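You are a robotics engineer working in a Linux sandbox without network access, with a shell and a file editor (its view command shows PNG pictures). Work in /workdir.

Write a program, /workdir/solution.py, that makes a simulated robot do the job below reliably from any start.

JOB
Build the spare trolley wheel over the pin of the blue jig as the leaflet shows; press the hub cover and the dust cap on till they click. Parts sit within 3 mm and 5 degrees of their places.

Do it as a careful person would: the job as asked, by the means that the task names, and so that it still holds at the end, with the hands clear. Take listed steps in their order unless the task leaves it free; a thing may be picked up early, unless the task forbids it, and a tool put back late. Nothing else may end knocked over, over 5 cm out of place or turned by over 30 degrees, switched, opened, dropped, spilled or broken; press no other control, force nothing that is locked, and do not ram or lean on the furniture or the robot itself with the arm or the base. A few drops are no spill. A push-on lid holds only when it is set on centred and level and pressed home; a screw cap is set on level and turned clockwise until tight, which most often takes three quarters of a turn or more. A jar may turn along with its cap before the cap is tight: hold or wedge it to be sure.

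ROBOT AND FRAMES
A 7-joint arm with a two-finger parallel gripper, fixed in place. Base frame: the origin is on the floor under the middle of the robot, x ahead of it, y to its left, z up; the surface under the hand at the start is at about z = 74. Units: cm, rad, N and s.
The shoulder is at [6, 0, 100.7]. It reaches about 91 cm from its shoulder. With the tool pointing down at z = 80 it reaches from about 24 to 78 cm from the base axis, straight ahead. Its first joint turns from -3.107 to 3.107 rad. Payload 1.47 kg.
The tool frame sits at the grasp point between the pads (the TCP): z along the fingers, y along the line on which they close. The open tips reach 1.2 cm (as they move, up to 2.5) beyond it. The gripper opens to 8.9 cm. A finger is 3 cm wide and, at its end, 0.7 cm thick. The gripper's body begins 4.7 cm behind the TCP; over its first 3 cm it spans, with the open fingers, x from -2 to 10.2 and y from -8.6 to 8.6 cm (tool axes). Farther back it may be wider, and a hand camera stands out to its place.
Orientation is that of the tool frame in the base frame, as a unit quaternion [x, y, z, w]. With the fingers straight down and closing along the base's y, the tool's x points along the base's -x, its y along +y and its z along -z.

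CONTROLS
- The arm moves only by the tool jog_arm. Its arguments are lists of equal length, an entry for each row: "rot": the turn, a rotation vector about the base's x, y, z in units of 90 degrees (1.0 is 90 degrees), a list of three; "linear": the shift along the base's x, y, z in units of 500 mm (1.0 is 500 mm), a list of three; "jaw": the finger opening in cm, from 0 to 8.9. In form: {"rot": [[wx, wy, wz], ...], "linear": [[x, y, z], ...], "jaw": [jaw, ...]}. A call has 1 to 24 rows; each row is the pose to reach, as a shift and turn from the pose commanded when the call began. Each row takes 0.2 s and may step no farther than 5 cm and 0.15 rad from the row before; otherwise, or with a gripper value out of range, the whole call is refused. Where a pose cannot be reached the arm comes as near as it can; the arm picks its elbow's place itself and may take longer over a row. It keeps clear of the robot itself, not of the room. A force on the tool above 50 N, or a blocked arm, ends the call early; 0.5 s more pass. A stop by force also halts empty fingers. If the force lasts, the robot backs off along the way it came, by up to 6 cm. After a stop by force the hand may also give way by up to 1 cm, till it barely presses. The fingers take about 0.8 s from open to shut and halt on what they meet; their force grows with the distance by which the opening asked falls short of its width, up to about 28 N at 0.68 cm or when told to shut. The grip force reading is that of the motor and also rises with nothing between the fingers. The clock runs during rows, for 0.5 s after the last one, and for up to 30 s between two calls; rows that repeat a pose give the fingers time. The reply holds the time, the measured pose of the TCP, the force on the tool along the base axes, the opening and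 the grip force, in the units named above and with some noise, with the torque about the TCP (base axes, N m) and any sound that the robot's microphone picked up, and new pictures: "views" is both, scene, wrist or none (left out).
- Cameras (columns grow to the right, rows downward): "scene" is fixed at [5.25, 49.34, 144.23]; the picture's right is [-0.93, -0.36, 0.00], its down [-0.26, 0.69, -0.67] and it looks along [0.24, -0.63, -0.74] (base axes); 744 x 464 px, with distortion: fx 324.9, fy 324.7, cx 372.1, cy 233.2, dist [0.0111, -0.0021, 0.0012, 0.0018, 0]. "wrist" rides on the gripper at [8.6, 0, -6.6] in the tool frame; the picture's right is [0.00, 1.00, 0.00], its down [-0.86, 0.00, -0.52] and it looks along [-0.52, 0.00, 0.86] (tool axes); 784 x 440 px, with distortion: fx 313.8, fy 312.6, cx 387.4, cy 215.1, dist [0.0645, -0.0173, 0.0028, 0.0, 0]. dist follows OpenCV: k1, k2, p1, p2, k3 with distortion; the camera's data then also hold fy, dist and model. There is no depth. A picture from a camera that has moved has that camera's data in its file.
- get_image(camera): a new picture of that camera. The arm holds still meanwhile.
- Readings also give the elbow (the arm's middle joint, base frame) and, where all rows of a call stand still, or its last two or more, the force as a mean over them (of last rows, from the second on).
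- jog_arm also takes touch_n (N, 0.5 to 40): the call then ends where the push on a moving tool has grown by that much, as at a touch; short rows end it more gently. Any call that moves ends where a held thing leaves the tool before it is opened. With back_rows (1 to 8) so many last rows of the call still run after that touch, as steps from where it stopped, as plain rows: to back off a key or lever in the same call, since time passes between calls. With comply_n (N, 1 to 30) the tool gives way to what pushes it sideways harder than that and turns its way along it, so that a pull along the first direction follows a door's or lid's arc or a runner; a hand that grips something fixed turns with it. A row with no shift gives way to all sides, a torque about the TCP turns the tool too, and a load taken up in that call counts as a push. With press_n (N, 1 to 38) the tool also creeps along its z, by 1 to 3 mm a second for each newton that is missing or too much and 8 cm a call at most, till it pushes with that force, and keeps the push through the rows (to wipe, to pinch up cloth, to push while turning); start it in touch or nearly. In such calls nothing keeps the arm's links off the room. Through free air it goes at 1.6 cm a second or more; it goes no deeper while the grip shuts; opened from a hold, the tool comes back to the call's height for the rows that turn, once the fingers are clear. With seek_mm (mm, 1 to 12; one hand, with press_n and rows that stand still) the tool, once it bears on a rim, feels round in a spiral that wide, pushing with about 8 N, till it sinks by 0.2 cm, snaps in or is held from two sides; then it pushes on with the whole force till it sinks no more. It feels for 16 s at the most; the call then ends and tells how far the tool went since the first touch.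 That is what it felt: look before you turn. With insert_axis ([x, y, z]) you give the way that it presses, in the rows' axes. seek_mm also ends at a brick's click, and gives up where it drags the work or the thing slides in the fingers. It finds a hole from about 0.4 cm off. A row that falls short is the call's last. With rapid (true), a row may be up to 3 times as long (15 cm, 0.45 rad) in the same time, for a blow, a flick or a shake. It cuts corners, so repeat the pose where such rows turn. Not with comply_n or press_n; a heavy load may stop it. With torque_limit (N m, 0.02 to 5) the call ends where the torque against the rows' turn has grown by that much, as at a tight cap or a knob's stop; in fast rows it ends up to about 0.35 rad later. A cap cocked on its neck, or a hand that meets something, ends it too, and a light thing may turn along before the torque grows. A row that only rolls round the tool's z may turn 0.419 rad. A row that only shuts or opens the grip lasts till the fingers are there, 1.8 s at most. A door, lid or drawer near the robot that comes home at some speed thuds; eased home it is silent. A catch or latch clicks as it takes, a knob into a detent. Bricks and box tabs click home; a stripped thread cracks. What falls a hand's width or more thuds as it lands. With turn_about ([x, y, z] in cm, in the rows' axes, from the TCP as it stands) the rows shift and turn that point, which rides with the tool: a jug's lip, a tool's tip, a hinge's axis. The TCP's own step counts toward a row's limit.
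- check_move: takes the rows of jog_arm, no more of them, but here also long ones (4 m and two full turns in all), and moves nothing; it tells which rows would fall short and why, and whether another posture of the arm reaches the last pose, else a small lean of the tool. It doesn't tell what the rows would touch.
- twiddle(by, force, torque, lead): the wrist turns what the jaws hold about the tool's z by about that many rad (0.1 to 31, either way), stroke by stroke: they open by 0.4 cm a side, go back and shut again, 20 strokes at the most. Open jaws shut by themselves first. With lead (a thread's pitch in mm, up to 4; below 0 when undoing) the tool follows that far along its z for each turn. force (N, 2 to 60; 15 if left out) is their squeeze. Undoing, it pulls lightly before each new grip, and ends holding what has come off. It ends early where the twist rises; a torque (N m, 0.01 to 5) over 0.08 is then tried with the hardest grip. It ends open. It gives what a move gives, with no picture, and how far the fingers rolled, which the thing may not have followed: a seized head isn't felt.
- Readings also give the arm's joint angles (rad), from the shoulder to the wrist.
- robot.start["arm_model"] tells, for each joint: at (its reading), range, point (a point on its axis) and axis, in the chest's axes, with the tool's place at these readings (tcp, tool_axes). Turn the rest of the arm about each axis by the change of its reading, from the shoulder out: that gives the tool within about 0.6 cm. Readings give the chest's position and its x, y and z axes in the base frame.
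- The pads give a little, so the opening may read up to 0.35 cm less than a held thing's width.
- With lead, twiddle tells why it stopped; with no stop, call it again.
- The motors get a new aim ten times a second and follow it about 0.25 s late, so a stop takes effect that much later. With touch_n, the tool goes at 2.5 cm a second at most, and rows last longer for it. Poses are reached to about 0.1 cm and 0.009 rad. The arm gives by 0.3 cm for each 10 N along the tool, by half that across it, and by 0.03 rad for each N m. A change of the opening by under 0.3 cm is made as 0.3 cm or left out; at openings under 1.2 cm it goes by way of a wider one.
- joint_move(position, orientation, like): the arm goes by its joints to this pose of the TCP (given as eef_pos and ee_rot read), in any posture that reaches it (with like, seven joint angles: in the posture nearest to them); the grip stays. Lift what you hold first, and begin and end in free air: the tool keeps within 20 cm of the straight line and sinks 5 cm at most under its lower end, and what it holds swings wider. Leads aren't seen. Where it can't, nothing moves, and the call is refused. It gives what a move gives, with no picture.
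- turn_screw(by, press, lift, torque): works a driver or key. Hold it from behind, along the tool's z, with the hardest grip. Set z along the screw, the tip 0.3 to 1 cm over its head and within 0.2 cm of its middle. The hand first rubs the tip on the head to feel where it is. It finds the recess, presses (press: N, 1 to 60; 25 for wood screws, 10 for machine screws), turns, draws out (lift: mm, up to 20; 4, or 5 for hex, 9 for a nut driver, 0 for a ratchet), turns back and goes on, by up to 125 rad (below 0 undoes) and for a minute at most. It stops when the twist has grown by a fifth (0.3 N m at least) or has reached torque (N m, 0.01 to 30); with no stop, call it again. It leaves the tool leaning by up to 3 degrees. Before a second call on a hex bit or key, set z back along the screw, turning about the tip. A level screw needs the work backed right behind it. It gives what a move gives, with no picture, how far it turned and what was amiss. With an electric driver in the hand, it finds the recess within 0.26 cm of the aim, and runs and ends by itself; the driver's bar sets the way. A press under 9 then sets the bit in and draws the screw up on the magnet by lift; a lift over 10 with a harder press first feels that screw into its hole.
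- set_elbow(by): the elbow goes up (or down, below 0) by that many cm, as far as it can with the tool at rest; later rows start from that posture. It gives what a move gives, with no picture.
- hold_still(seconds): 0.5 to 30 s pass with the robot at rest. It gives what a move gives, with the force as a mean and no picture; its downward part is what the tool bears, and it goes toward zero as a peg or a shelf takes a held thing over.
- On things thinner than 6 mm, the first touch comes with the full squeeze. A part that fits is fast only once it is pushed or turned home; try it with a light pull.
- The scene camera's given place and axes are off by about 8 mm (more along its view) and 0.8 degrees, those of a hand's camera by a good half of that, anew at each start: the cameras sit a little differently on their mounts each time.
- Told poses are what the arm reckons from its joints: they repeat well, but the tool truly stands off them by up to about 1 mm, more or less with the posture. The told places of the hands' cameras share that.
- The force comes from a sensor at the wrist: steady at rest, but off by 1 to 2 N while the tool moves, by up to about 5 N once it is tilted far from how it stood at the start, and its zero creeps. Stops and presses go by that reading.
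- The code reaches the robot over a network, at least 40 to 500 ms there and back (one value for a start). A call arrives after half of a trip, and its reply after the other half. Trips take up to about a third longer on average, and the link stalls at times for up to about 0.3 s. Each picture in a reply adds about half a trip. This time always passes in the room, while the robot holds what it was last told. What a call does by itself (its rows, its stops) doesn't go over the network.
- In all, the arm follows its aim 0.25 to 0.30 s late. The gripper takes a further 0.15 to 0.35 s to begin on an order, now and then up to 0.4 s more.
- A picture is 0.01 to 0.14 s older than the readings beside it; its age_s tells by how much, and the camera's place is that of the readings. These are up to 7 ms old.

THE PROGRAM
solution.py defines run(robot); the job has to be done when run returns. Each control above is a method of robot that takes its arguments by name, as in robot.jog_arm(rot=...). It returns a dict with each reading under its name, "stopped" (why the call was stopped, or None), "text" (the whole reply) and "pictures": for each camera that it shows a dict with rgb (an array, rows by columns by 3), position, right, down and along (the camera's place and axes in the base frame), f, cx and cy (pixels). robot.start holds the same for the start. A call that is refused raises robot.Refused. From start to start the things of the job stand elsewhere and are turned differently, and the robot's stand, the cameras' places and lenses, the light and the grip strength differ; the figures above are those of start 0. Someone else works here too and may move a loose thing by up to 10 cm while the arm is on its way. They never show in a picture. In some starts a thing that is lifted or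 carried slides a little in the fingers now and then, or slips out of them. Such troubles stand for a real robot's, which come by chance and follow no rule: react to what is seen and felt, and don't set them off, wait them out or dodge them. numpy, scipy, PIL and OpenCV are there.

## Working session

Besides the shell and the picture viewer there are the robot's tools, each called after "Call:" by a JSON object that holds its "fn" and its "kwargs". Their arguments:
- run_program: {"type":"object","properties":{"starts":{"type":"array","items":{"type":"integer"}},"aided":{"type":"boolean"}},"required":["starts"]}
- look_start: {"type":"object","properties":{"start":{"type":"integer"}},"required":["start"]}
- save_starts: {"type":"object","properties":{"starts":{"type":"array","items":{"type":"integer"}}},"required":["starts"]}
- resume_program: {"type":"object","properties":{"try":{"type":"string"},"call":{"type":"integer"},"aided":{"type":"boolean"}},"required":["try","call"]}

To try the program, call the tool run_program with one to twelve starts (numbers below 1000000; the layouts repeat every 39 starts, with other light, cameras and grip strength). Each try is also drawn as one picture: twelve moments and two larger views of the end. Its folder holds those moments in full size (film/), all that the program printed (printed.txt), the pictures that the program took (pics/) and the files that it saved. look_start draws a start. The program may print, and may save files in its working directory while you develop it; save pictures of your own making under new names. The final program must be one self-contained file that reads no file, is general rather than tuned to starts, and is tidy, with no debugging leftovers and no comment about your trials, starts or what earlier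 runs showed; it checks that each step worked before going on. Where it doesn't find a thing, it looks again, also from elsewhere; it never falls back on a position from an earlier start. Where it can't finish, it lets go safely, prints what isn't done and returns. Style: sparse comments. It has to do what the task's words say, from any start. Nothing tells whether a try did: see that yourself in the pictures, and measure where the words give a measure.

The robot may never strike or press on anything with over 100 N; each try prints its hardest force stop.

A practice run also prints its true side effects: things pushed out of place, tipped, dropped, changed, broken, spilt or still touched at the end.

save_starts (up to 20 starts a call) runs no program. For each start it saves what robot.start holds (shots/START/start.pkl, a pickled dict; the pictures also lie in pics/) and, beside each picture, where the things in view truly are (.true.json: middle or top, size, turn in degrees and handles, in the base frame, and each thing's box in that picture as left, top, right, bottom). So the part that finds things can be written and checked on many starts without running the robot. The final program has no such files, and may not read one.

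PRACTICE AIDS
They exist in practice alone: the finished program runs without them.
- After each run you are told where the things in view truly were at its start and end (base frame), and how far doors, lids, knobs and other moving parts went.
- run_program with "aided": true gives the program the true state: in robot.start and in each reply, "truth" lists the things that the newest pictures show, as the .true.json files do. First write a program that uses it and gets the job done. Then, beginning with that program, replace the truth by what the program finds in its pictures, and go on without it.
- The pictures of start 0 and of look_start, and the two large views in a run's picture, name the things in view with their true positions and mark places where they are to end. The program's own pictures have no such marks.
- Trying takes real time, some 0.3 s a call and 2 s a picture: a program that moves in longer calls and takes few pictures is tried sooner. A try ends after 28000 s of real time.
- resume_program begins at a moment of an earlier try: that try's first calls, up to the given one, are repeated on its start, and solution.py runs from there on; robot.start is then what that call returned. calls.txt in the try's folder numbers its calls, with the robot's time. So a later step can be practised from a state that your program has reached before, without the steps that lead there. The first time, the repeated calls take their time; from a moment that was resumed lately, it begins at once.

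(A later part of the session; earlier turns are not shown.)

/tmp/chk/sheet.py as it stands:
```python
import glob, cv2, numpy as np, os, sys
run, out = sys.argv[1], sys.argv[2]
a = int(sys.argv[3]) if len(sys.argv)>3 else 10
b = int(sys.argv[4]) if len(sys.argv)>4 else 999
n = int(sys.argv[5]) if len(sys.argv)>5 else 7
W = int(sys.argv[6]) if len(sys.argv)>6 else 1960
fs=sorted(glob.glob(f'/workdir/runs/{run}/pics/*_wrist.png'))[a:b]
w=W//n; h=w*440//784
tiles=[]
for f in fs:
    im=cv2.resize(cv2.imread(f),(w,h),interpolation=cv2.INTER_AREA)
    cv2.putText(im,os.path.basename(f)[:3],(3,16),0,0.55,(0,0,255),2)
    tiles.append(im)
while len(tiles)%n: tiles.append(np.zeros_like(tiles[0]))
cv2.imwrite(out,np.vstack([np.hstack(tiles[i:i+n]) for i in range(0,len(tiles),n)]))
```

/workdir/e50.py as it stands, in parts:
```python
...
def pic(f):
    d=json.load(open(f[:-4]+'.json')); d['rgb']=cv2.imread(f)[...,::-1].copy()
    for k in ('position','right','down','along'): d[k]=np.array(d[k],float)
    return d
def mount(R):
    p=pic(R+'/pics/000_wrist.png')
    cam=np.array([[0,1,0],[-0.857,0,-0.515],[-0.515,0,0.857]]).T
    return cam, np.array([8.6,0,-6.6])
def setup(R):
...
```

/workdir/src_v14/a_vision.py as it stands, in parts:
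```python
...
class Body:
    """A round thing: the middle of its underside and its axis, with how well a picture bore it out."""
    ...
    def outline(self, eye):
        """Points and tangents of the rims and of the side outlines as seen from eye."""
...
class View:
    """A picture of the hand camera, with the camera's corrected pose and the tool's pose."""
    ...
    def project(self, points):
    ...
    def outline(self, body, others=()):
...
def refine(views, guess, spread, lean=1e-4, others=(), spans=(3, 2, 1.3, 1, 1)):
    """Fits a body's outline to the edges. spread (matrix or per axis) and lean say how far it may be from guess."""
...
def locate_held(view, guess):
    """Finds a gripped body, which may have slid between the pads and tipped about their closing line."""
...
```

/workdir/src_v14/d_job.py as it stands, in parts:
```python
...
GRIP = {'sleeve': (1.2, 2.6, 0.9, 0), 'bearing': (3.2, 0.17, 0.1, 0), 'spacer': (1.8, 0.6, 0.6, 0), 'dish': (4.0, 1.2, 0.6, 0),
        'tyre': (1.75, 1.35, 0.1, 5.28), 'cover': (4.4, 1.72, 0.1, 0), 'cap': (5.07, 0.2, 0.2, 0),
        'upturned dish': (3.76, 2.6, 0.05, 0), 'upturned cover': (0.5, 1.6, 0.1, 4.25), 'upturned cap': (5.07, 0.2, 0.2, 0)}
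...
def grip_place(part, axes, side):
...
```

View /tmp/chk/a.png

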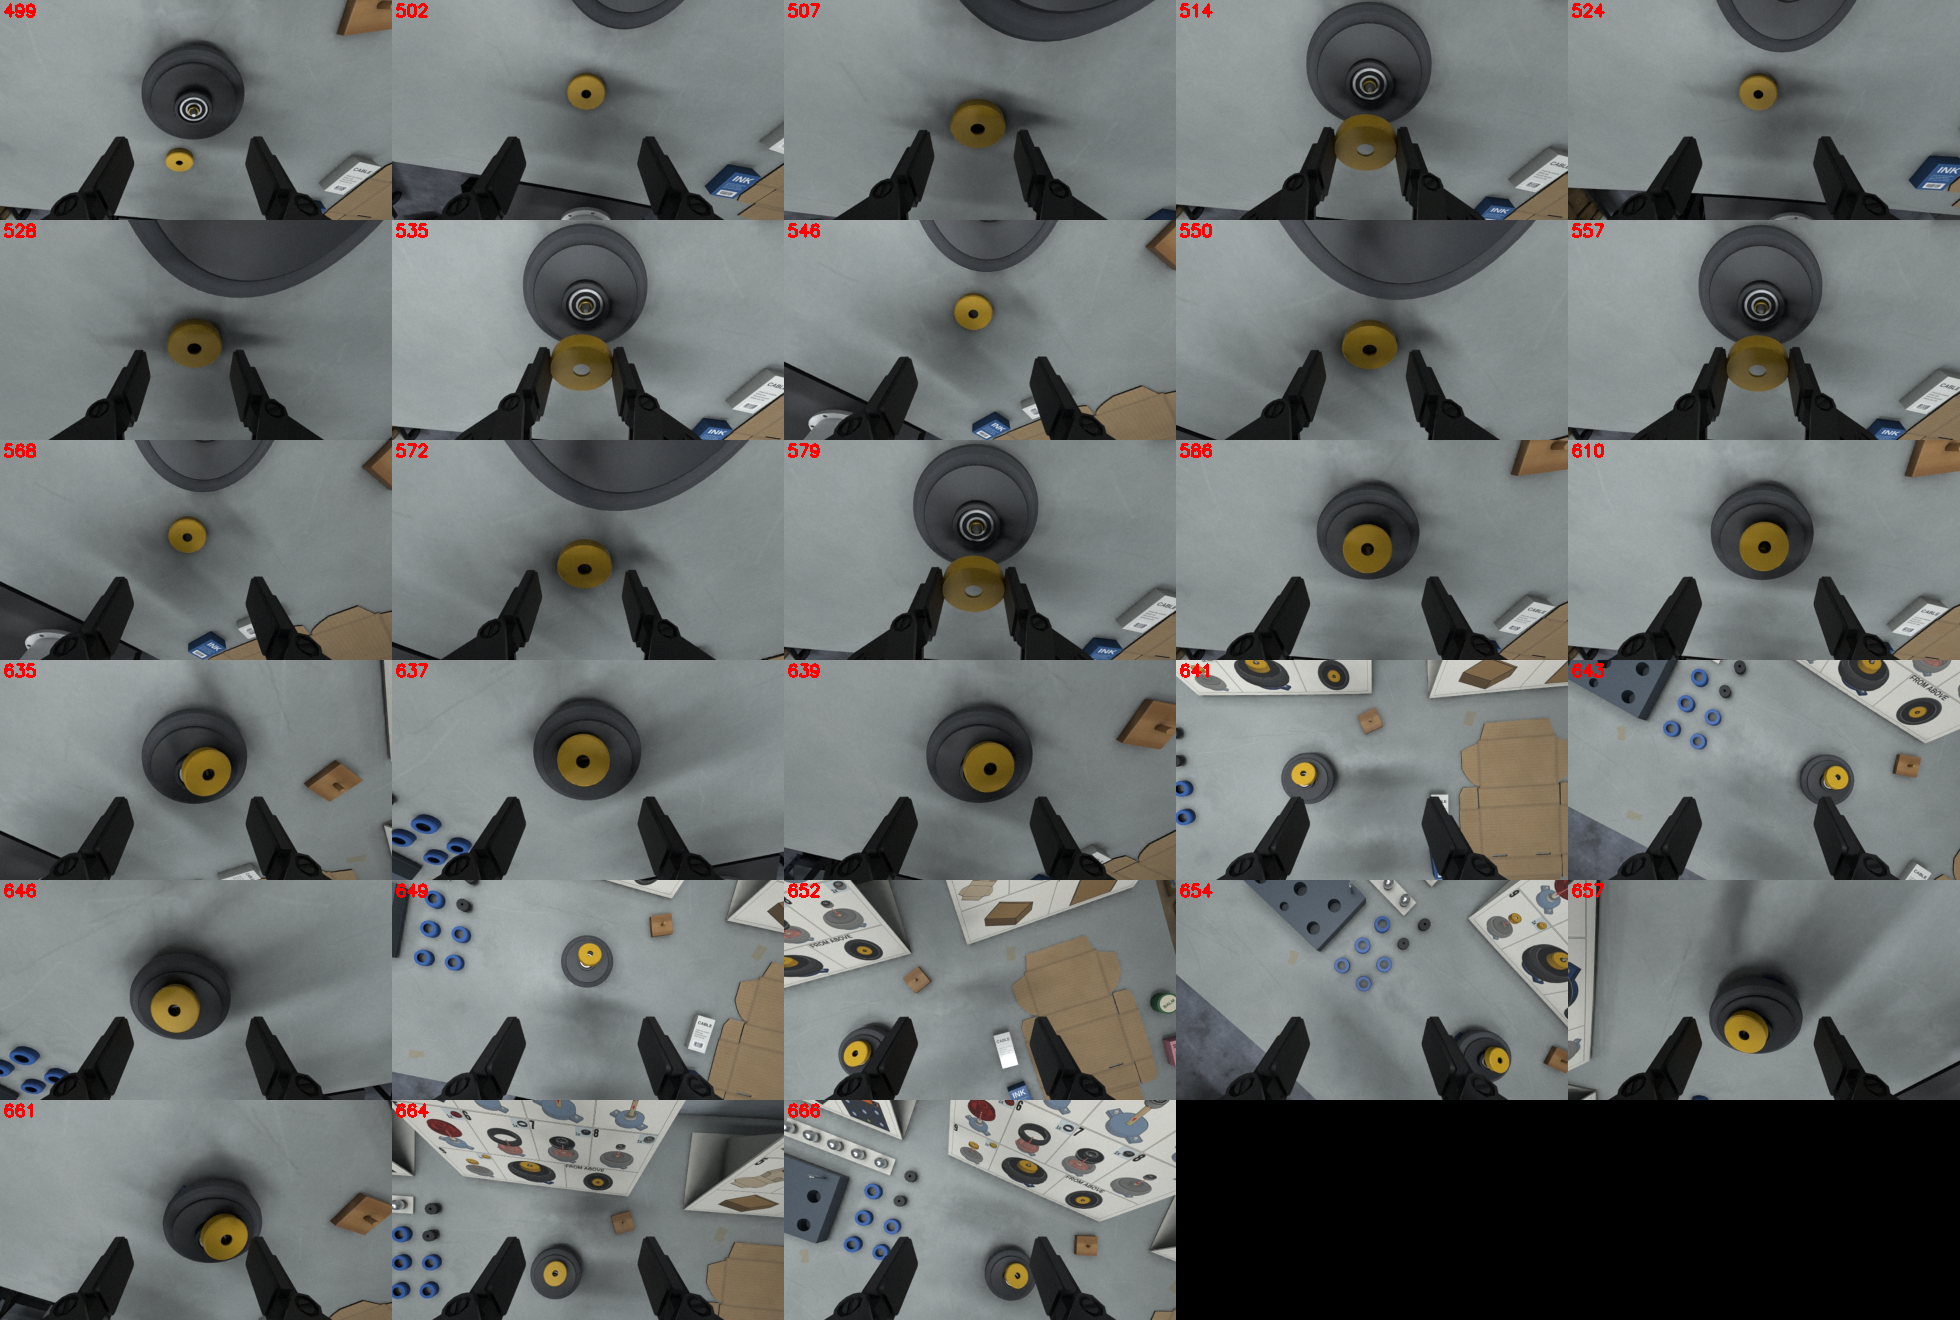

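View /tmp/chk/b.png

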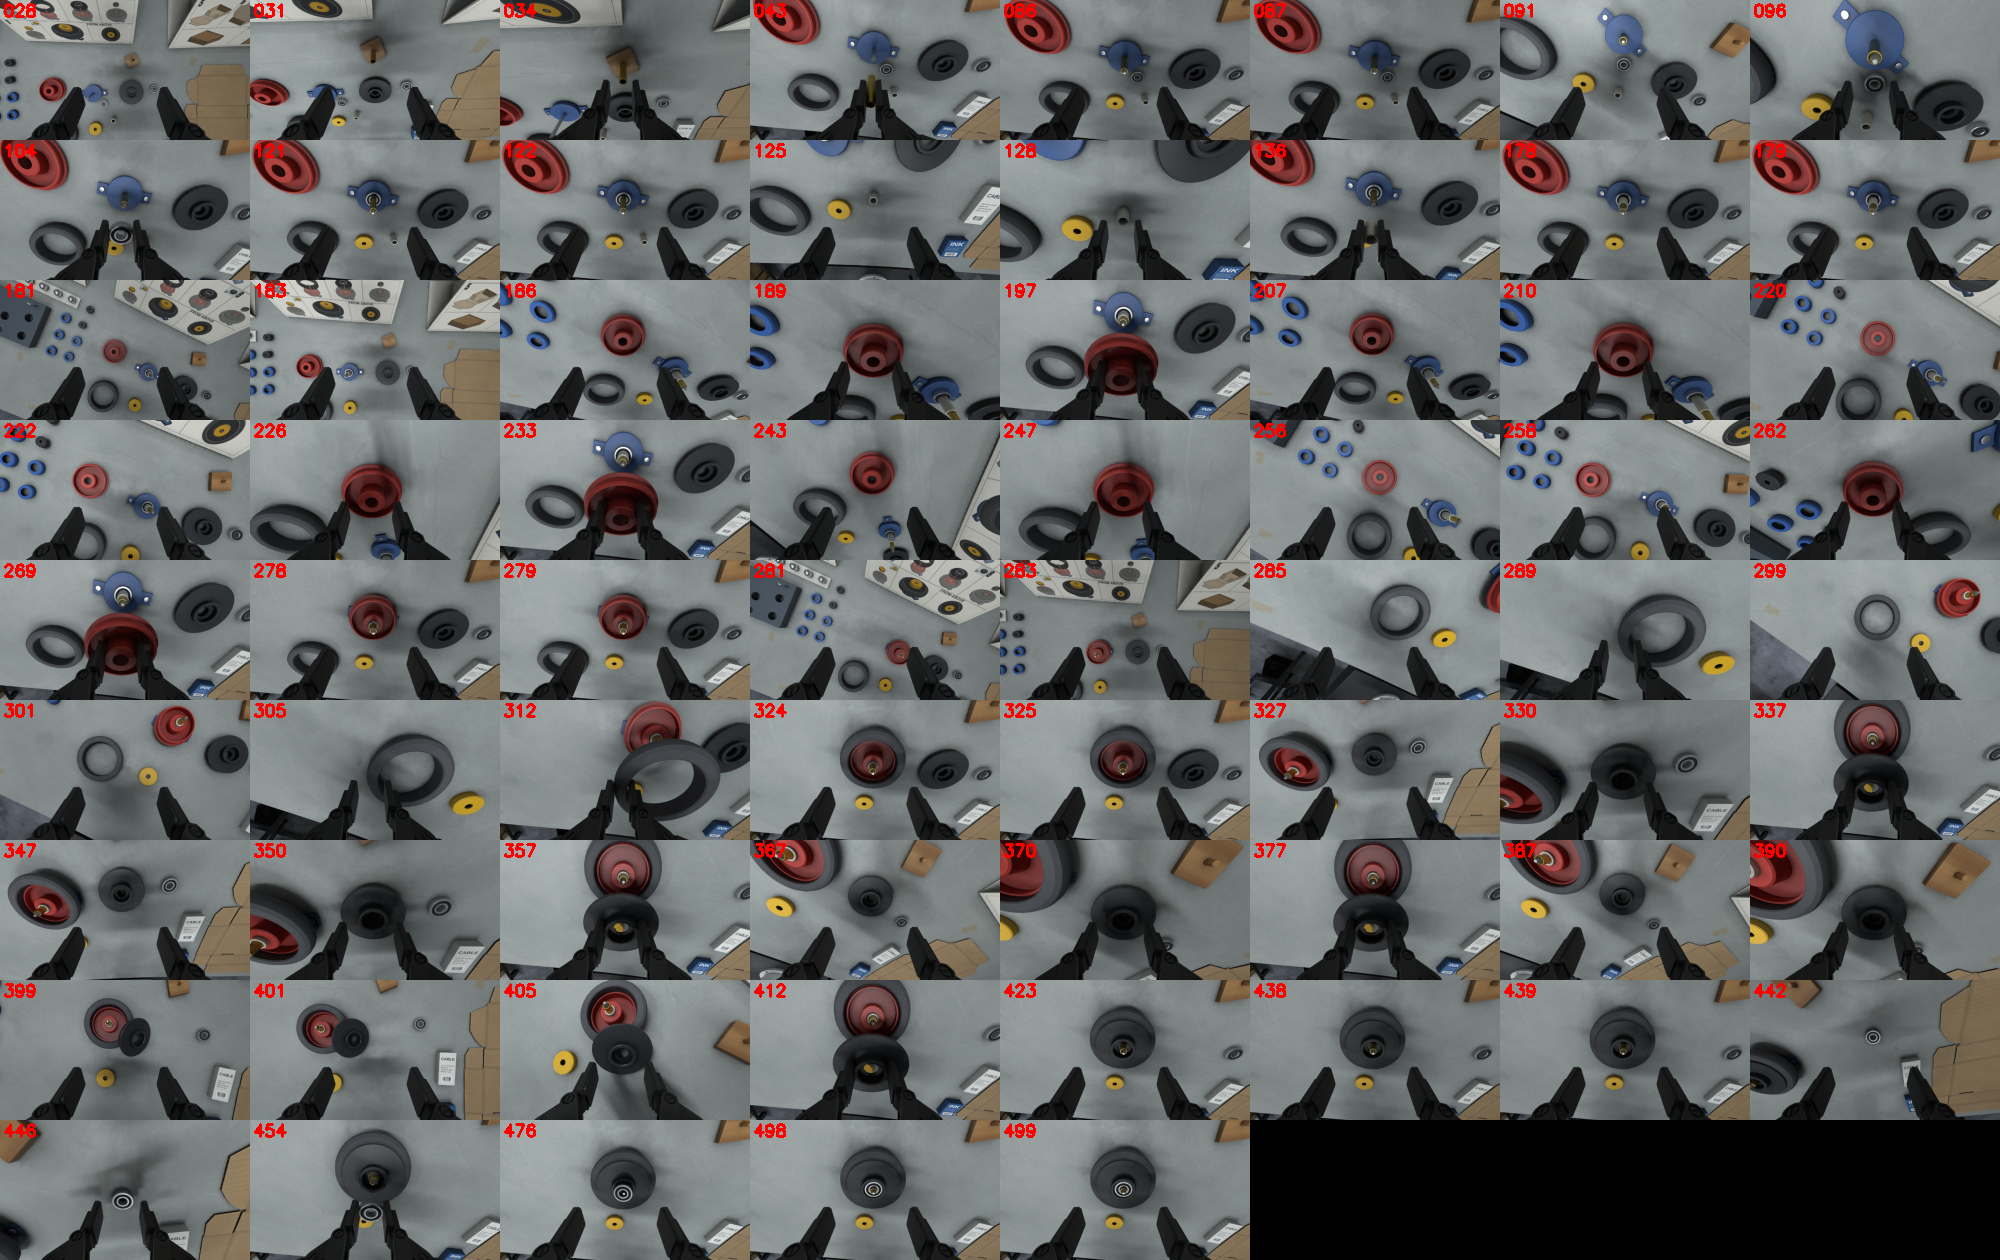

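```bash
cd /workdir && python -c "
from e50 import *
np.set_printoptions(precision=3,suppress=True)
for s in range(446,458):
    c,j=setup('runs/061_start%d'%s); print(s,c*[1,1,1,100,100,100], j.base)
"; python /tmp/chk/sheet.py 061_start454 /tmp/chk/a.png 1 10 3 1960
```

```text
446 [ 0.688  0.06  -0.538 -0.032 -0.449 -0.179] [60.548  5.967 74.   ]
447 [-0.229  0.225 -0.553 -0.155 -0.07  -0.42 ] [55.436 20.966 74.   ]
448 [-0.224  0.155 -1.102 -0.149  0.537 -0.518] [65.555 21.011 74.   ]
449 [ 0.414  0.077  0.543 -0.353 -0.891 -0.345] [ 57.621 -35.047  74.   ]
450 [-0.086  0.232 -0.57  -0.156  0.452 -0.46 ] [55.455 21.087 74.   ]
451 [-0.389  0.205 -1.072  0.018 -0.318 -0.504] [60.499  5.918 74.   ]
452 [ 0.084 -0.406  0.371  0.344  0.497  0.154] [65.502 20.981 74.   ]
453 [ 0.148  0.054 -0.101  0.839  0.798 -0.385] [65.496 16.017 74.   ]
454 [ 0.381  0.022 -0.984 -0.585 -0.585  0.352] [55.418 11.057 74.   ]
455 [-0.058  0.609  0.552 -0.518  0.36  -0.134] [55.538 11.014 74.   ]
456 [ 0.155  0.093 -0.071 -0.033 -0.368  0.073] [55.517 15.969 74.   ]
457 [ 0.179 -0.571 -0.966 -0.241  0.517 -0.079] [65.531  5.975 74.   ]
```

```bash
cd /workdir && cat src/a_vision.py
```

```text
"""Builds the spare trolley wheel over the pin of the blue jig. Units: cm, rad, N."""
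from functools import cached_property

import cv2
import numpy as np
from scipy.optimize import least_squares
from scipy.signal import fftconvolve
from scipy.spatial.transform import Rotation

UP = np.array([0.0, 0.0, 1.0])

# Half sections (radius, height) of the round things; a trailing 0 marks a corner that shows no clear edge.
SECTION = {
    'jig': [(0, 0, 0), (3.59, 0), (3.59, 1.12), (3.5, 1.2, 0), (0.4, 1.2), (0.4, 6.25, 0), (0.175, 7.0), (0, 7.0, 0)],
    'sleeve': [(0.43, 0, 0), (0.6, 0), (0.6, 5.03), (0.56, 5.08, 0), (0.43, 5.06)],
    'bearing': [(0.63, 0.08, 0), (1.6, 0.05), (1.6, 0.92, 0), (1.53, 1), (1.3, 0.99), (0.9, 0.99), (0.71, 1), (0.63, 0.9, 0)],
    'spacer': [(0.64, 0, 0), (0.9, 0.02), (0.9, 2.52), (0.85, 2.57, 0), (0.64, 2.53)],
    'dish': [(1.64, 0, 0), (2.2, 0, 0), (2.2, 0.42, 0), (4.95, 0.42), (4.95, 0.7), (4.5, 0.7), (4.5, 1.82), (4.31, 2),
             (4.09, 2), (4.09, 0.71), (2, 0.7), (2, 2.86), (1.85, 3.01), (0.97, 3.01), (0.97, 1.1), (1.64, 1, 0)],
    'tyre': [(4.68, 0, 0), (5.6, 0, 0), (6.06, 0.31), (6.26, 1.23), (6.05, 2.15), (5.6, 2.46), (4.7, 2.46),
             (4.555, 2.3), (4.555, 0.12)],
    'cover': [(4.1, 0, 0), (4.45, 0, 0), (4.45, 1.2, 0), (4.93, 1.2), (4.94, 1.47), (4.85, 1.58, 0), (2.2, 1.58),
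              (2.2, 2.51), (2.09, 2.6), (1.76, 2.6), (1.64, 2.49), (1.64, 1.58), (0.97, 1.57), (0.97, 1.2), (4.1, 1.2, 0)],
    'cap': [(2.25, 0, 0), (2.53, 0.03), (2.535, 1.19), (2.43, 1.31, 0), (0.66, 1.32), (0.66, 1.1), (2.25, 1.1, 0)],
    'upturned dish': [(0.97, 0, 0), (2, 0, 0), (4.5, 1, 0), (4.95, 2.3), (4.95, 2.56), (1.88, 2.56), (1.88, 3), (1.64, 3),
                      (1.64, 2), (0.97, 2)],
    'upturned cover': [(0.97, 0, 0), (2.2, 0, 0), (4.94, 1.1, 0), (4.93, 1.4), (4.45, 1.4, 0), (4.45, 2.6), (4.1, 2.6),
                       (4.1, 1.4, 0), (0.97, 1.4)],
    'upturned cap': [(0.66, 0, 0), (2.53, 0, 0), (2.53, 1.3), (2.25, 1.32), (2.25, 0.2), (0.7, 0.2)],
}
UPTURNED = {kind: 'upturned ' + kind for kind in ('dish', 'cover', 'cap')}
CELL = 0.02


def unit(v):
    return v / (np.linalg.norm(v, axis=-1, keepdims=True) + 1e-12)


def turn(vector):
    return Rotation.from_rotvec(vector).as_matrix()


def cross_axes(axis):
    a = unit(np.cross([0, 1, 0] if abs(axis[1]) < 0.8 else [1, 0, 0], axis))
    return a, np.cross(axis, a)


def angle_between(a, b):
    return float(np.arccos(np.clip(np.dot(a, b), -1, 1)))


def flat_distance(a, b):
    return float(np.linalg.norm((a - b)[:2]))


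def tip_reach(opening):
    """How far the finger tips stand beyond the TCP; they move on an arc."""
    return np.sqrt(5.5 ** 2 - (opening / 2 - 0.9) ** 2) - 3.0


def solid_mask(section):
    mask = np.zeros((450, 350), np.uint8)
    corners = np.array([(p[0], p[1] + 0.5) for p in section]) / CELL
    cv2.fillPoly(mask, [np.round(corners * 16).astype(np.int32)], 1, shift=4)
    return cv2.erode(mask, np.ones((3, 3))) > 0


SOLID = {kind: solid_mask(section) for kind, section in SECTION.items()}
RADIUS = {kind: max(p[0] for p in section) for kind, section in SECTION.items()}
HEIGHT = {kind: max(p[1] for p in section) for kind, section in SECTION.items()}


class Body:
    """A round thing: the middle of its underside and its axis, with how well a picture bore it out."""

    def __init__(self, kind, base, axis=UP, match=0.0):
        self.kind, self.base, self.axis, self.match = kind, np.array(base, float), unit(np.array(axis, float)), match

    @property
    def middle(self):
        return self.base + self.axis * HEIGHT[self.kind] / 2

    @property
    def tilt(self):
        return angle_between(self.axis, UP)

    @property
    def lying(self):
        return self.tilt > 1.1

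    def moved(self, rotation, shift):
        return Body(self.kind, rotation @ self.base + shift, rotation @ self.axis, self.match)

    def turned(self, spin, pivot):
        return self.moved(turn(spin), pivot - turn(spin) @ pivot)

    def hides(self, points, eye):
        way = unit(eye - points)
        reach = np.hypot(RADIUS[self.kind], HEIGHT[self.kind] / 2)
        nearest = ((self.middle - points) * way).sum(1)
        close = np.linalg.norm(points + way * nearest[:, None] - self.middle, axis=1) < reach
        steps = np.maximum(nearest[close] - reach, 0.04)[:, None] + np.arange(0, 2 * reach, 0.07)
        q = (points[close] - self.base)[:, None] + way[close, None] * steps[..., None]
        z = q @ self.axis
        r = np.sqrt(np.maximum((q * q).sum(-1) - z * z, 0))
        rows = np.clip(np.round((z + 0.5) / CELL), 0, 449).astype(int)
        columns = np.minimum(np.round(r / CELL), 349).astype(int)
        hidden = np.zeros(len(points), bool)
        hidden[close] = SOLID[self.kind][rows, columns].any(1)
        return hidden

    def outline(self, eye):
        """Points and tangents of the rims and of the side outlines as seen from eye."""
        a, b = cross_axes(self.axis)
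        section = SECTION[self.kind]
        points, tangents = [], []
        for corner in section:
            if len(corner) == 2:
                t = np.linspace(0, 2 * np.pi, int(16 + 14 * corner[0]), endpoint=False)[:, None]
                points.append(self.base + self.axis * corner[1] + corner[0] * (np.cos(t) * a + np.sin(t) * b))
                tangents.append(np.cos(t) * b - np.sin(t) * a)
        sideways = eye - self.base - self.axis * ((eye - self.base) @ self.axis)
        for low, high in zip(section, section[1:]):
            if high[1] - low[1] > 0.8 and abs(high[0] - low[0]) < 0.02 and np.linalg.norm(sideways) > 1.5 * low[0] + 1:
                c = low[0] / np.linalg.norm(sideways)
                z = np.arange(low[1] + 0.2, high[1] - 0.1, 0.2)[:, None]
                for side in (-1, 1):
                    out = c * unit(sideways) + side * np.sqrt(1 - c * c) * np.cross(self.axis, unit(sideways))
                    points.append(self.base + self.axis * z + low[0] * out)
                    tangents.append(np.tile(self.axis, (len(z), 1)))
        return np.vstack(points), np.vstack(tangents)


class View:
    """A picture of the hand camera, with the camera's corrected pose and the tool's pose."""

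    def __init__(self, picture, mount, correction, opening):
        self.lens = {key: picture[key] for key in ('f', 'fy', 'cx', 'cy', 'dist')}
        u, _, vt = np.linalg.svd(np.array([picture['right'], picture['down'], picture['along']]).T)
        self.told_axes, self.told_eye = u @ vt, np.array(picture['position'], float)
        self.tool_axes = self.told_axes @ mount[0].T
        self.tool = self.told_eye - self.tool_axes @ mount[1]
        self.opening = opening
        self.rgb = cv2.GaussianBlur(picture['rgb'].astype(np.float32), (0, 0), 0.6)
        self.tone = np.sqrt(self.rgb + 4) * 16
        self.grey = np.zeros(3, np.float32)
        colours = self.colour(self.rgb[::6, ::6]).reshape(-1, 3)
        self.grey = np.median(colours[(abs(colours[:, :2]) < 0.17).all(1) & (colours[:, 2] > np.log(55))], 0)
        self.correct(correction)

    def colour(self, rgb):
        red, green, blue = np.moveaxis(np.log(rgb + 5), -1, 0)
        return np.stack([red - green, blue - green, green], -1) - self.grey

    def correct(self, correction):
        self.eye = self.told_eye + self.told_axes @ correction[:3]
        self.axes = self.told_axes @ turn(correction[3:6])

    def project(self, points):
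        q = (points - self.eye) @ self.axes
        depth = np.maximum(q[..., 2], 1e-3)
        x, y = q[..., 0] / depth, q[..., 1] / depth
        r2 = np.minimum(x * x + y * y, 3)
        k1, k2, p1, p2, k3 = self.lens['dist']
        gain = 1 + r2 * (k1 + r2 * (k2 + r2 * k3))
        u = x * gain + 2 * p1 * x * y + p2 * (r2 + 2 * x * x)
        v = y * gain + 2 * p2 * x * y + p1 * (r2 + 2 * y * y)
        return np.stack([self.lens['f'] * u + self.lens['cx'], self.lens['fy'] * v + self.lens['cy']], -1)

    @staticmethod
    def sample(image, pixels):
        flat = np.clip(pixels.reshape(-1, 2), -9, 9999).astype(np.float32)
        grid = np.resize(flat, (-(-len(flat) // 1000), 1000, 2))
        values = cv2.remap(image, grid, None, cv2.INTER_LINEAR, borderMode=cv2.BORDER_REPLICATE)
        return values.reshape((-1,) + image.shape[2:])[:len(flat)].reshape(pixels.shape[:-1] + image.shape[2:])

    def shows(self, points, margin=0.06):
        """Which points lie in the picture and not behind a finger."""
        pixels = self.project(points)
        seen = (pixels > 4).all(-1) & (pixels < np.array(self.rgb.shape[1::-1]) - 5).all(-1)
        eye = (self.eye - self.tool) @ self.tool_axes
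        ray = (points - self.eye) @ self.tool_axes + 1e-9
        half, tip = self.opening / 2, tip_reach(self.opening)
        for side in (-1, 1):
            for depth, thick, start in ((1.55, 0.7, 0), (1.55, 1.25, 1.9), (1.7, 2.9, 4.3), (1.7, 4.5, 5.6)):
                low = np.array([-depth, min(side * half, side * (half + thick)), -9]) - margin
                high = np.array([depth, max(side * half, side * (half + thick)), tip - start]) + margin
                a, b = (low - eye) / ray, (high - eye) / ray
                enter, leave = np.minimum(a, b).max(-1), np.maximum(a, b).min(-1)
                seen &= ~((enter < leave) & (enter < 1) & (leave > 0))
        return seen

    def outline(self, body, others=()):
        points, tangents = body.outline(self.eye)
        keep = self.shows(points)
        for solid in (body, *others):
            keep[keep] = ~solid.hides(points[keep], self.eye)
        points, tangents = points[keep], tangents[keep]
        along = unit(self.project(points + 0.01 * tangents) - self.project(points))
        return points, np.stack([along[:, 1], -along[:, 0]], -1)

    def edges(self, pixels, normals, span):
        """Offset along each normal to the likeliest edge within span pixels, and its contrast."""
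        steps = np.arange(-np.ceil(span) - 1, np.ceil(span) + 1.01, 0.25)
        line = pixels[:, None] + normals[:, None] * steps[:, None]
        along = np.stack([-normals[:, 1], normals[:, 0]], -1)[:, None]
        tone = sum(self.sample(self.tone, line + k * along) for k in (-1.2, 0, 1.2)) / 3
        slope, steps = np.linalg.norm(tone[:, 4:] - tone[:, :-4], axis=-1), steps[3:-3]
        inner = slope[:, 1:-1]
        peaks = inner * (inner > slope[:, :-2]) * (inner >= slope[:, 2:])
        k = (peaks * np.exp(-0.5 * (steps / span) ** 2)).argmax(1)
        n = np.arange(len(k))
        before, top, after = slope[n, k], slope[n, k + 1], slope[n, k + 2]
        return steps[k] + 0.25 * np.clip(0.5 * (before - after) / (before - 2 * top + after - 1e-9), -0.5, 0.5), peaks[n, k]

    @cached_property
    def slopes(self):
        tone = cv2.GaussianBlur(self.tone, (0, 0), 1.0)
        return cv2.Sobel(tone, -1, 1, 0) / 8, cv2.Sobel(tone, -1, 0, 1) / 8


def edge_weight(contrast):
    return np.clip((contrast - 2) / 10, 0, 1)


def refine(views, guess, spread, lean=1e-4, others=(), spans=(3, 2, 1.3, 1, 1)):
    """Fits a body's outline to the edges. spread (matrix or per axis) and lean say how far it may be from guess."""
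    spread = np.diag(spread) if np.ndim(spread) == 1 else spread
    spin = np.reshape(lean, (-1, 1)) * np.array(cross_axes(guess.axis))
    body, state = guess, np.zeros(5)
    for span in spans:
        rows, misses, weights = [], [], []
        for view in views:
            points, normals = view.outline(body, others)
            if len(points) < 8:
                continue
            pixels = view.project(points)
            offset, contrast = view.edges(pixels, normals, span)
            # The last move swells the outline: blur makes small things look larger or smaller, not nearer.
            swell = 0.015 * unit(np.cross(body.axis, np.cross(points - body.base, body.axis)))
            moves = [*spread, *(np.cross(w, points - body.middle) for w in spin), swell]
            rows.append(np.stack([((view.project(points + 1e-3 * m) - pixels) * normals).sum(1) * 1e3 for m in moves], 1))
            misses.append(offset)
            weights.append(edge_weight(contrast))
        if not rows:
            return Body(guess.kind, guess.base, guess.axis)
        rows, misses, weights = np.vstack(rows), np.concatenate(misses), np.concatenate(weights)
        step = np.zeros(6)
        for scale in (0.6, 0.4, 0.3, 0.3):
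            w = 2 * weights / (1 + ((misses - rows @ step) / (scale * span)) ** 2) ** 2
            step = np.linalg.solve(rows.T @ (rows * w[:, None]) + np.eye(6), rows.T @ (w * misses) - np.r_[state, 0])
        state = state + step[:5]
        axis = turn(state[3:] @ spin) @ guess.axis
        match = float(np.mean(weights * np.exp(-0.5 * ((misses - rows @ step) / 0.45) ** 2)))
        body = Body(guess.kind, guess.middle + state[:3] @ spread - axis * HEIGHT[guess.kind] / 2, axis, match)
    return body


def search(view, guess, shifts, others=(), count=3):
    """The few shifts of guess that lay its outline best on the picture's edges."""
    points, normals = view.outline(guess, others)
    if len(points) < 8:
        return [Body(guess.kind, guess.base, guess.axis)]
    thin = slice(None, None, max(1, len(points) // 110))
    points, normals = points[thin], normals[thin]
    pixels = view.project(points[None] + shifts[:, None])
    du, dv = (view.sample(slope, pixels) for slope in view.slopes)
    across = np.linalg.norm(du * normals[:, :1] + dv * normals[:, 1:], axis=-1)
    along = np.linalg.norm(dv * normals[:, :1] - du * normals[:, 1:], axis=-1)
    score = np.sqrt(np.clip(across - along, 0, 15)).mean(1)
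    found = []
    for _ in range(count):
        best = shifts[score.argmax()]
        found.append(Body(guess.kind, guess.base + best, guess.axis, score.max()))
        score[np.linalg.norm(shifts - best, axis=1) < 0.25] = -1
    return found


def shift_grid(first, second, step):
    counts = [2 * int(np.linalg.norm(v) / step) + 1 for v in (first, second)]
    i, j = np.meshgrid(*[np.linspace(-1, 1, n) * (n > 1) for n in counts])
    return i.reshape(-1, 1) * first + j.reshape(-1, 1) * second


def best_of(bodies):
    return max(bodies, key=lambda body: body.match)


def locate(view, guess, within, others=(), rise=0.05, lean=1e-4):
    """Finds a body that is at about the height of guess and within that many cm of it."""
    step = max(np.linalg.norm(guess.base - view.eye) / view.lens['f'] * 1.3, within / 25)
    starts = search(view, guess, shift_grid(np.array([within, 0, 0]), np.array([0, within, 0]), step), others)
    lean = (0.15, 1e-4) if guess.lying else lean
    return best_of(refine([view], start, (0.3, 0.3, rise), lean, others, (2, 1.3, 1, 1)) for start in starts)


def locate_askew(view, guess, others):
    """Finds a body that has come to rest with one side on something else."""
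    radius, starts = RADIUS[guess.kind], []
    shifts = shift_grid(np.array([0.8, 0, 0]), np.array([0, 0.8, 0]), 0.08)
    for angle in np.arange(12) * np.pi / 6:
        way = np.array([np.cos(angle), np.sin(angle), 0])
        for lift in (0.5, 1.0, 1.6):
            tipped = guess.turned(np.cross(way, UP) * lift / 2 / radius, guess.base - radius * way)
            starts += search(view, tipped, shifts, others, 1)
    starts.sort(key=lambda body: -body.match)
    return best_of(refine([view], start, (0.3, 0.3, 0.15), 0.05, others) for start in starts[:4])


def locate_fallen(views, guess, others):
    """Finds a lying tube from two views; either end, or both, may rest on something."""
    ends, starts = [guess.base, 2 * guess.middle - guess.base], []
    rays = [(views[0].eye - end) / (views[0].eye - end)[2] for end in ends]
    for lifts in ((0, 0), (0, 1.4), (1.4, 0), (1.2, 1.2)):
        first, second = (end + lift * ray for end, lift, ray in zip(ends, lifts, rays))
        axis = unit(second - first)
        body = Body(guess.kind, (first + second - axis * HEIGHT[guess.kind]) / 2, axis)
        starts += search(views[1], body, shift_grid(np.array([0.4, 0, 0]), np.array([0, 0.4, 0]), 0.06), others, 2)
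    best = best_of(refine(views, start, (0.3, 0.3, 0.1), 0.1, others, (4, 3, 2, 1.3, 1, 1)) for start in starts)
    level = Body(best.kind, np.r_[best.base[:2], guess.middle[2]], best.axis * [1, 1, 0], best.match)
    return level if abs(best.axis[2]) * HEIGHT[best.kind] < 0.6 and abs(best.middle[2] - level.middle[2]) < 0.3 else best


def locate_held(view, guess):
    """Finds a gripped body, which may have slid between the pads and tipped about their closing line."""
    across = view.tool_axes[:, 1]
    ahead = np.cross(UP, across)
    spread = np.array([0.05 * ahead, 0.05 * across, 0.15 * UP])
    fit = lambda start: refine([view], start, spread, 0.04, (), (2, 1.3, 1, 1))
    tipped = [guess.turned(across * angle, view.tool + 2 * view.tool_axes[:, 2]) for angle in np.arange(-0.6, 0.61, 0.06)]
    best = fit(guess)
    for sideways, margin in ((0.07, 0.05), (0.7, 0.08)):
        shifts = shift_grid(ahead * sideways, UP * 1.0, 0.06) - UP * 0.5
        starts = sorted((search(view, body, shifts, count=1)[0] for body in tipped), key=lambda body: -body.match)
        slid = fit(best_of(fit(start) for start in starts[:4]))
        if slid.match > best.match + margin:
            best = slid
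    return best
```

View /tmp/chk/a.png

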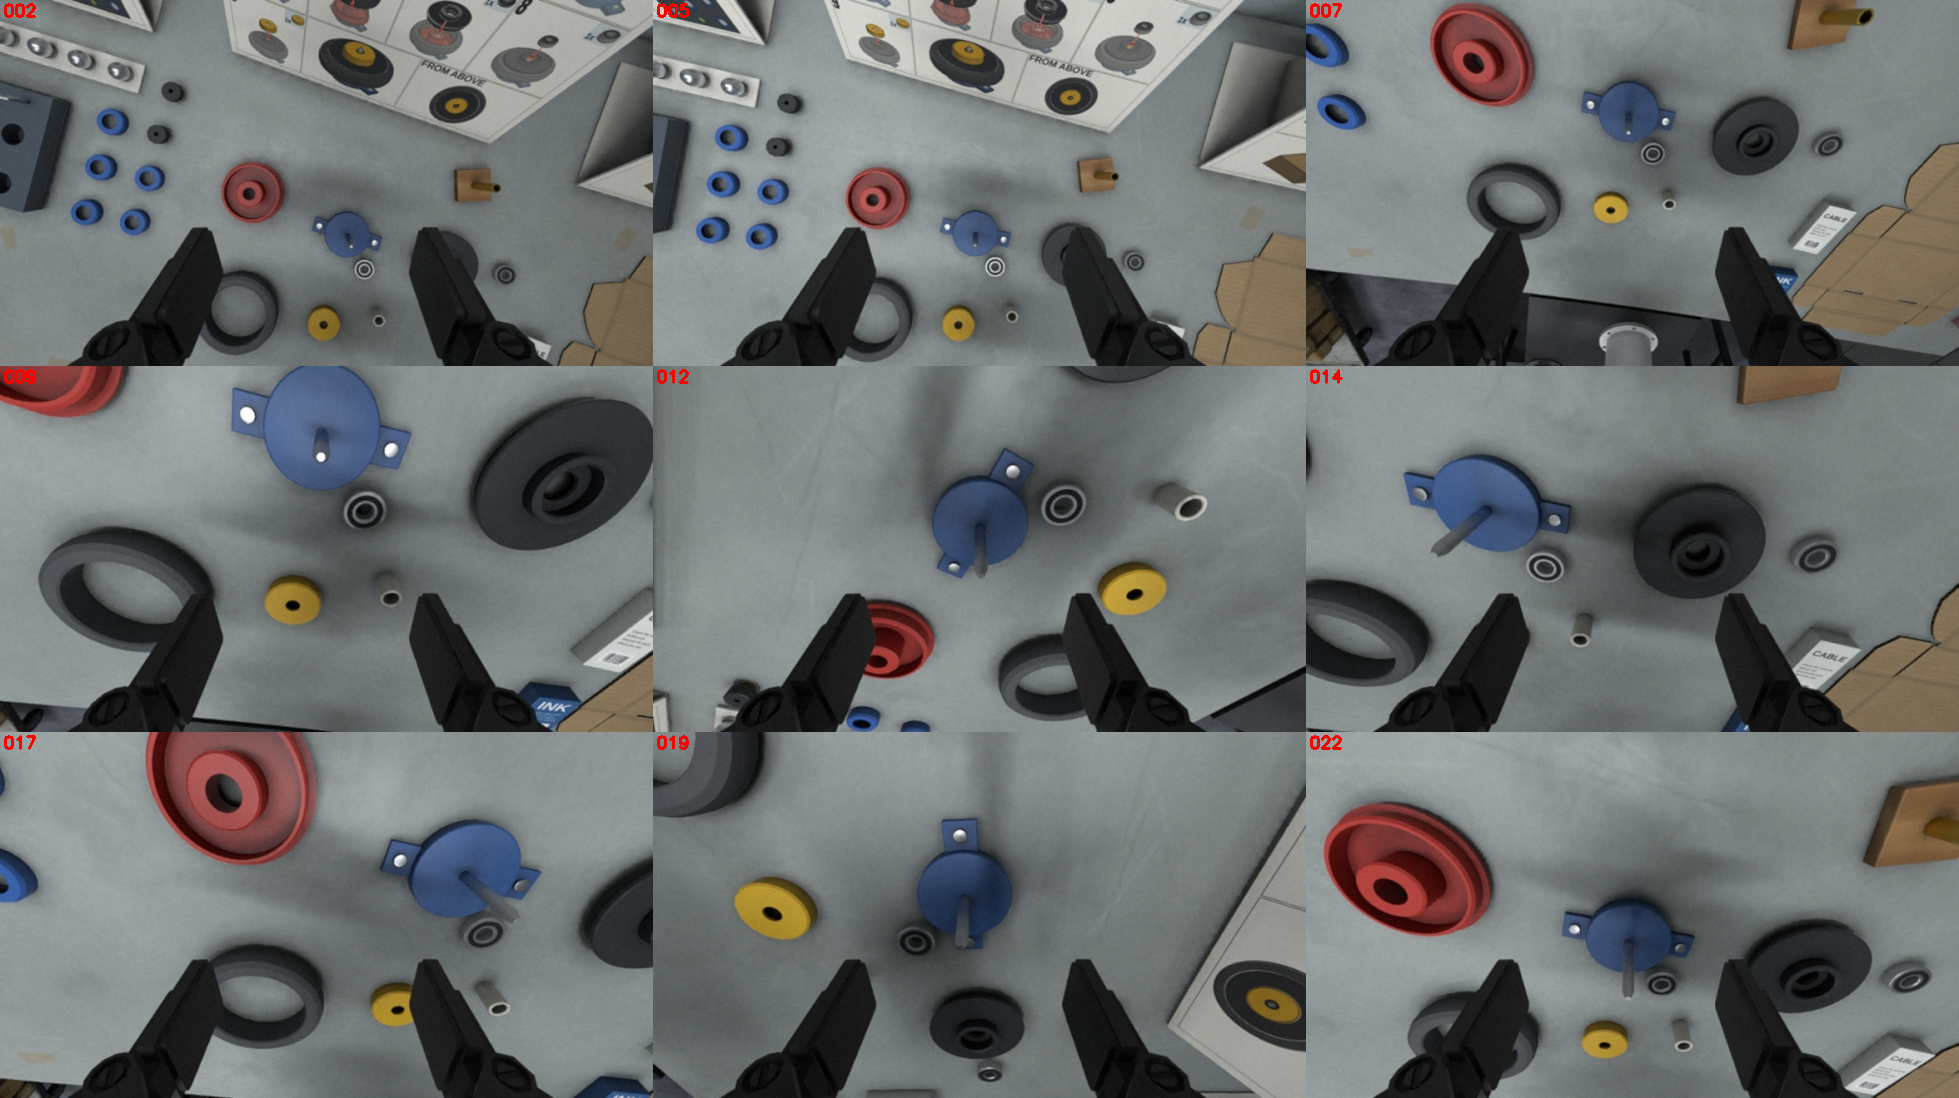

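```bash
cd /workdir && sed -n '/^def calibrate/,/^def [a-bd-z]/p' src/b_find.py | head -70; cat > e60.py <<'EOF'
from e50 import *
np.set_printoptions(precision=2,suppress=True)
R='runs/061_start454'; cor,jig=setup(R); m=mount(R)
tiles=[]
for n,kind in (('043','sleeve'),('104','bearing'),('136','spacer'),('197','dish'),('337','cover'),('514','cap'),('579','cap')):
    v=View(pic(f'{R}/pics/{n}_wrist.png'),m,cor,GRIP[kind][0])
    p=Body(kind,np.zeros(3)); g=Body(kind,v.tool-grip_place(p,v.tool_axes,1))
    s=locate_held(v,g)
    f=refine([v],g,(0.5,0.5,0.5),0.02,(),(8,6,4,3,2,1.3,1,1))
    print(n,kind,round(s.match,2),(s.base-g.base)@v.tool_axes,np.degrees(s.axis@v.tool_axes)[:2],'| free',round(f.match,2),(f.base-g.base)@v.tool_axes,np.degrees(f.axis@v.tool_axes)[:2])
    im=cv2.resize(np.clip(v.rgb*1.5,0,255).astype(np.uint8)[...,::-1],None,fx=3,fy=3,interpolation=cv2.INTER_CUBIC)
    for b,c in ((g,(0,255,0)),(f,(255,0,255))):
        for q in v.project(v.outline(b)[0]): cv2.circle(im,tuple(np.round(q*3+1).astype(int)),1,c,-1)
    tiles.append(im[540:1140,840:1440])
cv2.imwrite('/tmp/chk/a.png',np.vstack([np.hstack(tiles[:3]),np.hstack(tiles[3:6])]))
EOF
python e60.py
```

```text
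def calibrate(views, jig):
    """The hand camera's shift and turn on its mount, and the jig, from several views of the jig."""
    marks = []
    for view in views:
        start = locate(view, jig, 2.0, rise=0.5)
        body = refine([view], start, (0.3, 0.3, 0.5), 0.02)
        if body.match > 0.35:
            points, normals = view.outline(body)
            pixels = view.project(points)
            offset, contrast = view.edges(pixels, normals, 1.3)
            model = (points - body.base) @ turn(np.cross(UP, body.axis))
            marks.append((view, model, pixels + offset[:, None] * normals, normals, edge_weight(contrast)))

    def misses(state):
        found = [state[:3] / 0.5, state[3:6] / 0.01]
        for view, model, pixels, normals, weight in marks:
            view.correct(state[:6])
            found.append(weight * ((view.project(model + [*state[6:], TABLE]) - pixels) * normals).sum(1))
        return np.concatenate(found)

    state = least_squares(misses, [*np.zeros(6), *jig.base[:2]], loss='soft_l1', x_scale='jac').x
    for view in views:
        view.correct(state[:6])
    return state[:6], Body('jig', [*state[6:], TABLE], match=len(marks) / len(views))
043 sleeve 0.64 [-0.06 -0.01 -0.31] [ 2.05 -0.01] | free 0.7 [-0.37 -0.05  0.16] [-0.44  0.16]
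104 bearing 0.75 [-0.29 -0.05  0.2 ] [ 5.99 -0.16] | free 0.75 [-0.3  -0.05  0.21] [ 6.05 -0.11]
136 spacer 0.51 [0.01 0.   0.04] [-0.88 -0.84] | free 0.57 [-0.15 -0.04  0.18] [-0.39 -0.23]
197 dish 0.62 [-0.22 -0.05  0.01] [0.2  0.09] | free 0.62 [-0.23 -0.05  0.02] [0.22 0.05]
337 cover 0.53 [-0.16 -0.04  0.08] [ 0.38 -0.15] | free 0.54 [-0.19 -0.04  0.12] [ 0.14 -0.07]
514 cap 0.58 [-0.13 -0.04  0.14] [ 0.54 -0.46] | free 0.59 [-0.17 -0.05  0.2 ] [-0.12 -0.05]
579 cap 0.6 [-0.27 -0.05  0.14] [0.38 0.31] | free 0.58 [-0.27 -0.05  0.16] [-0.04  0.19]
```

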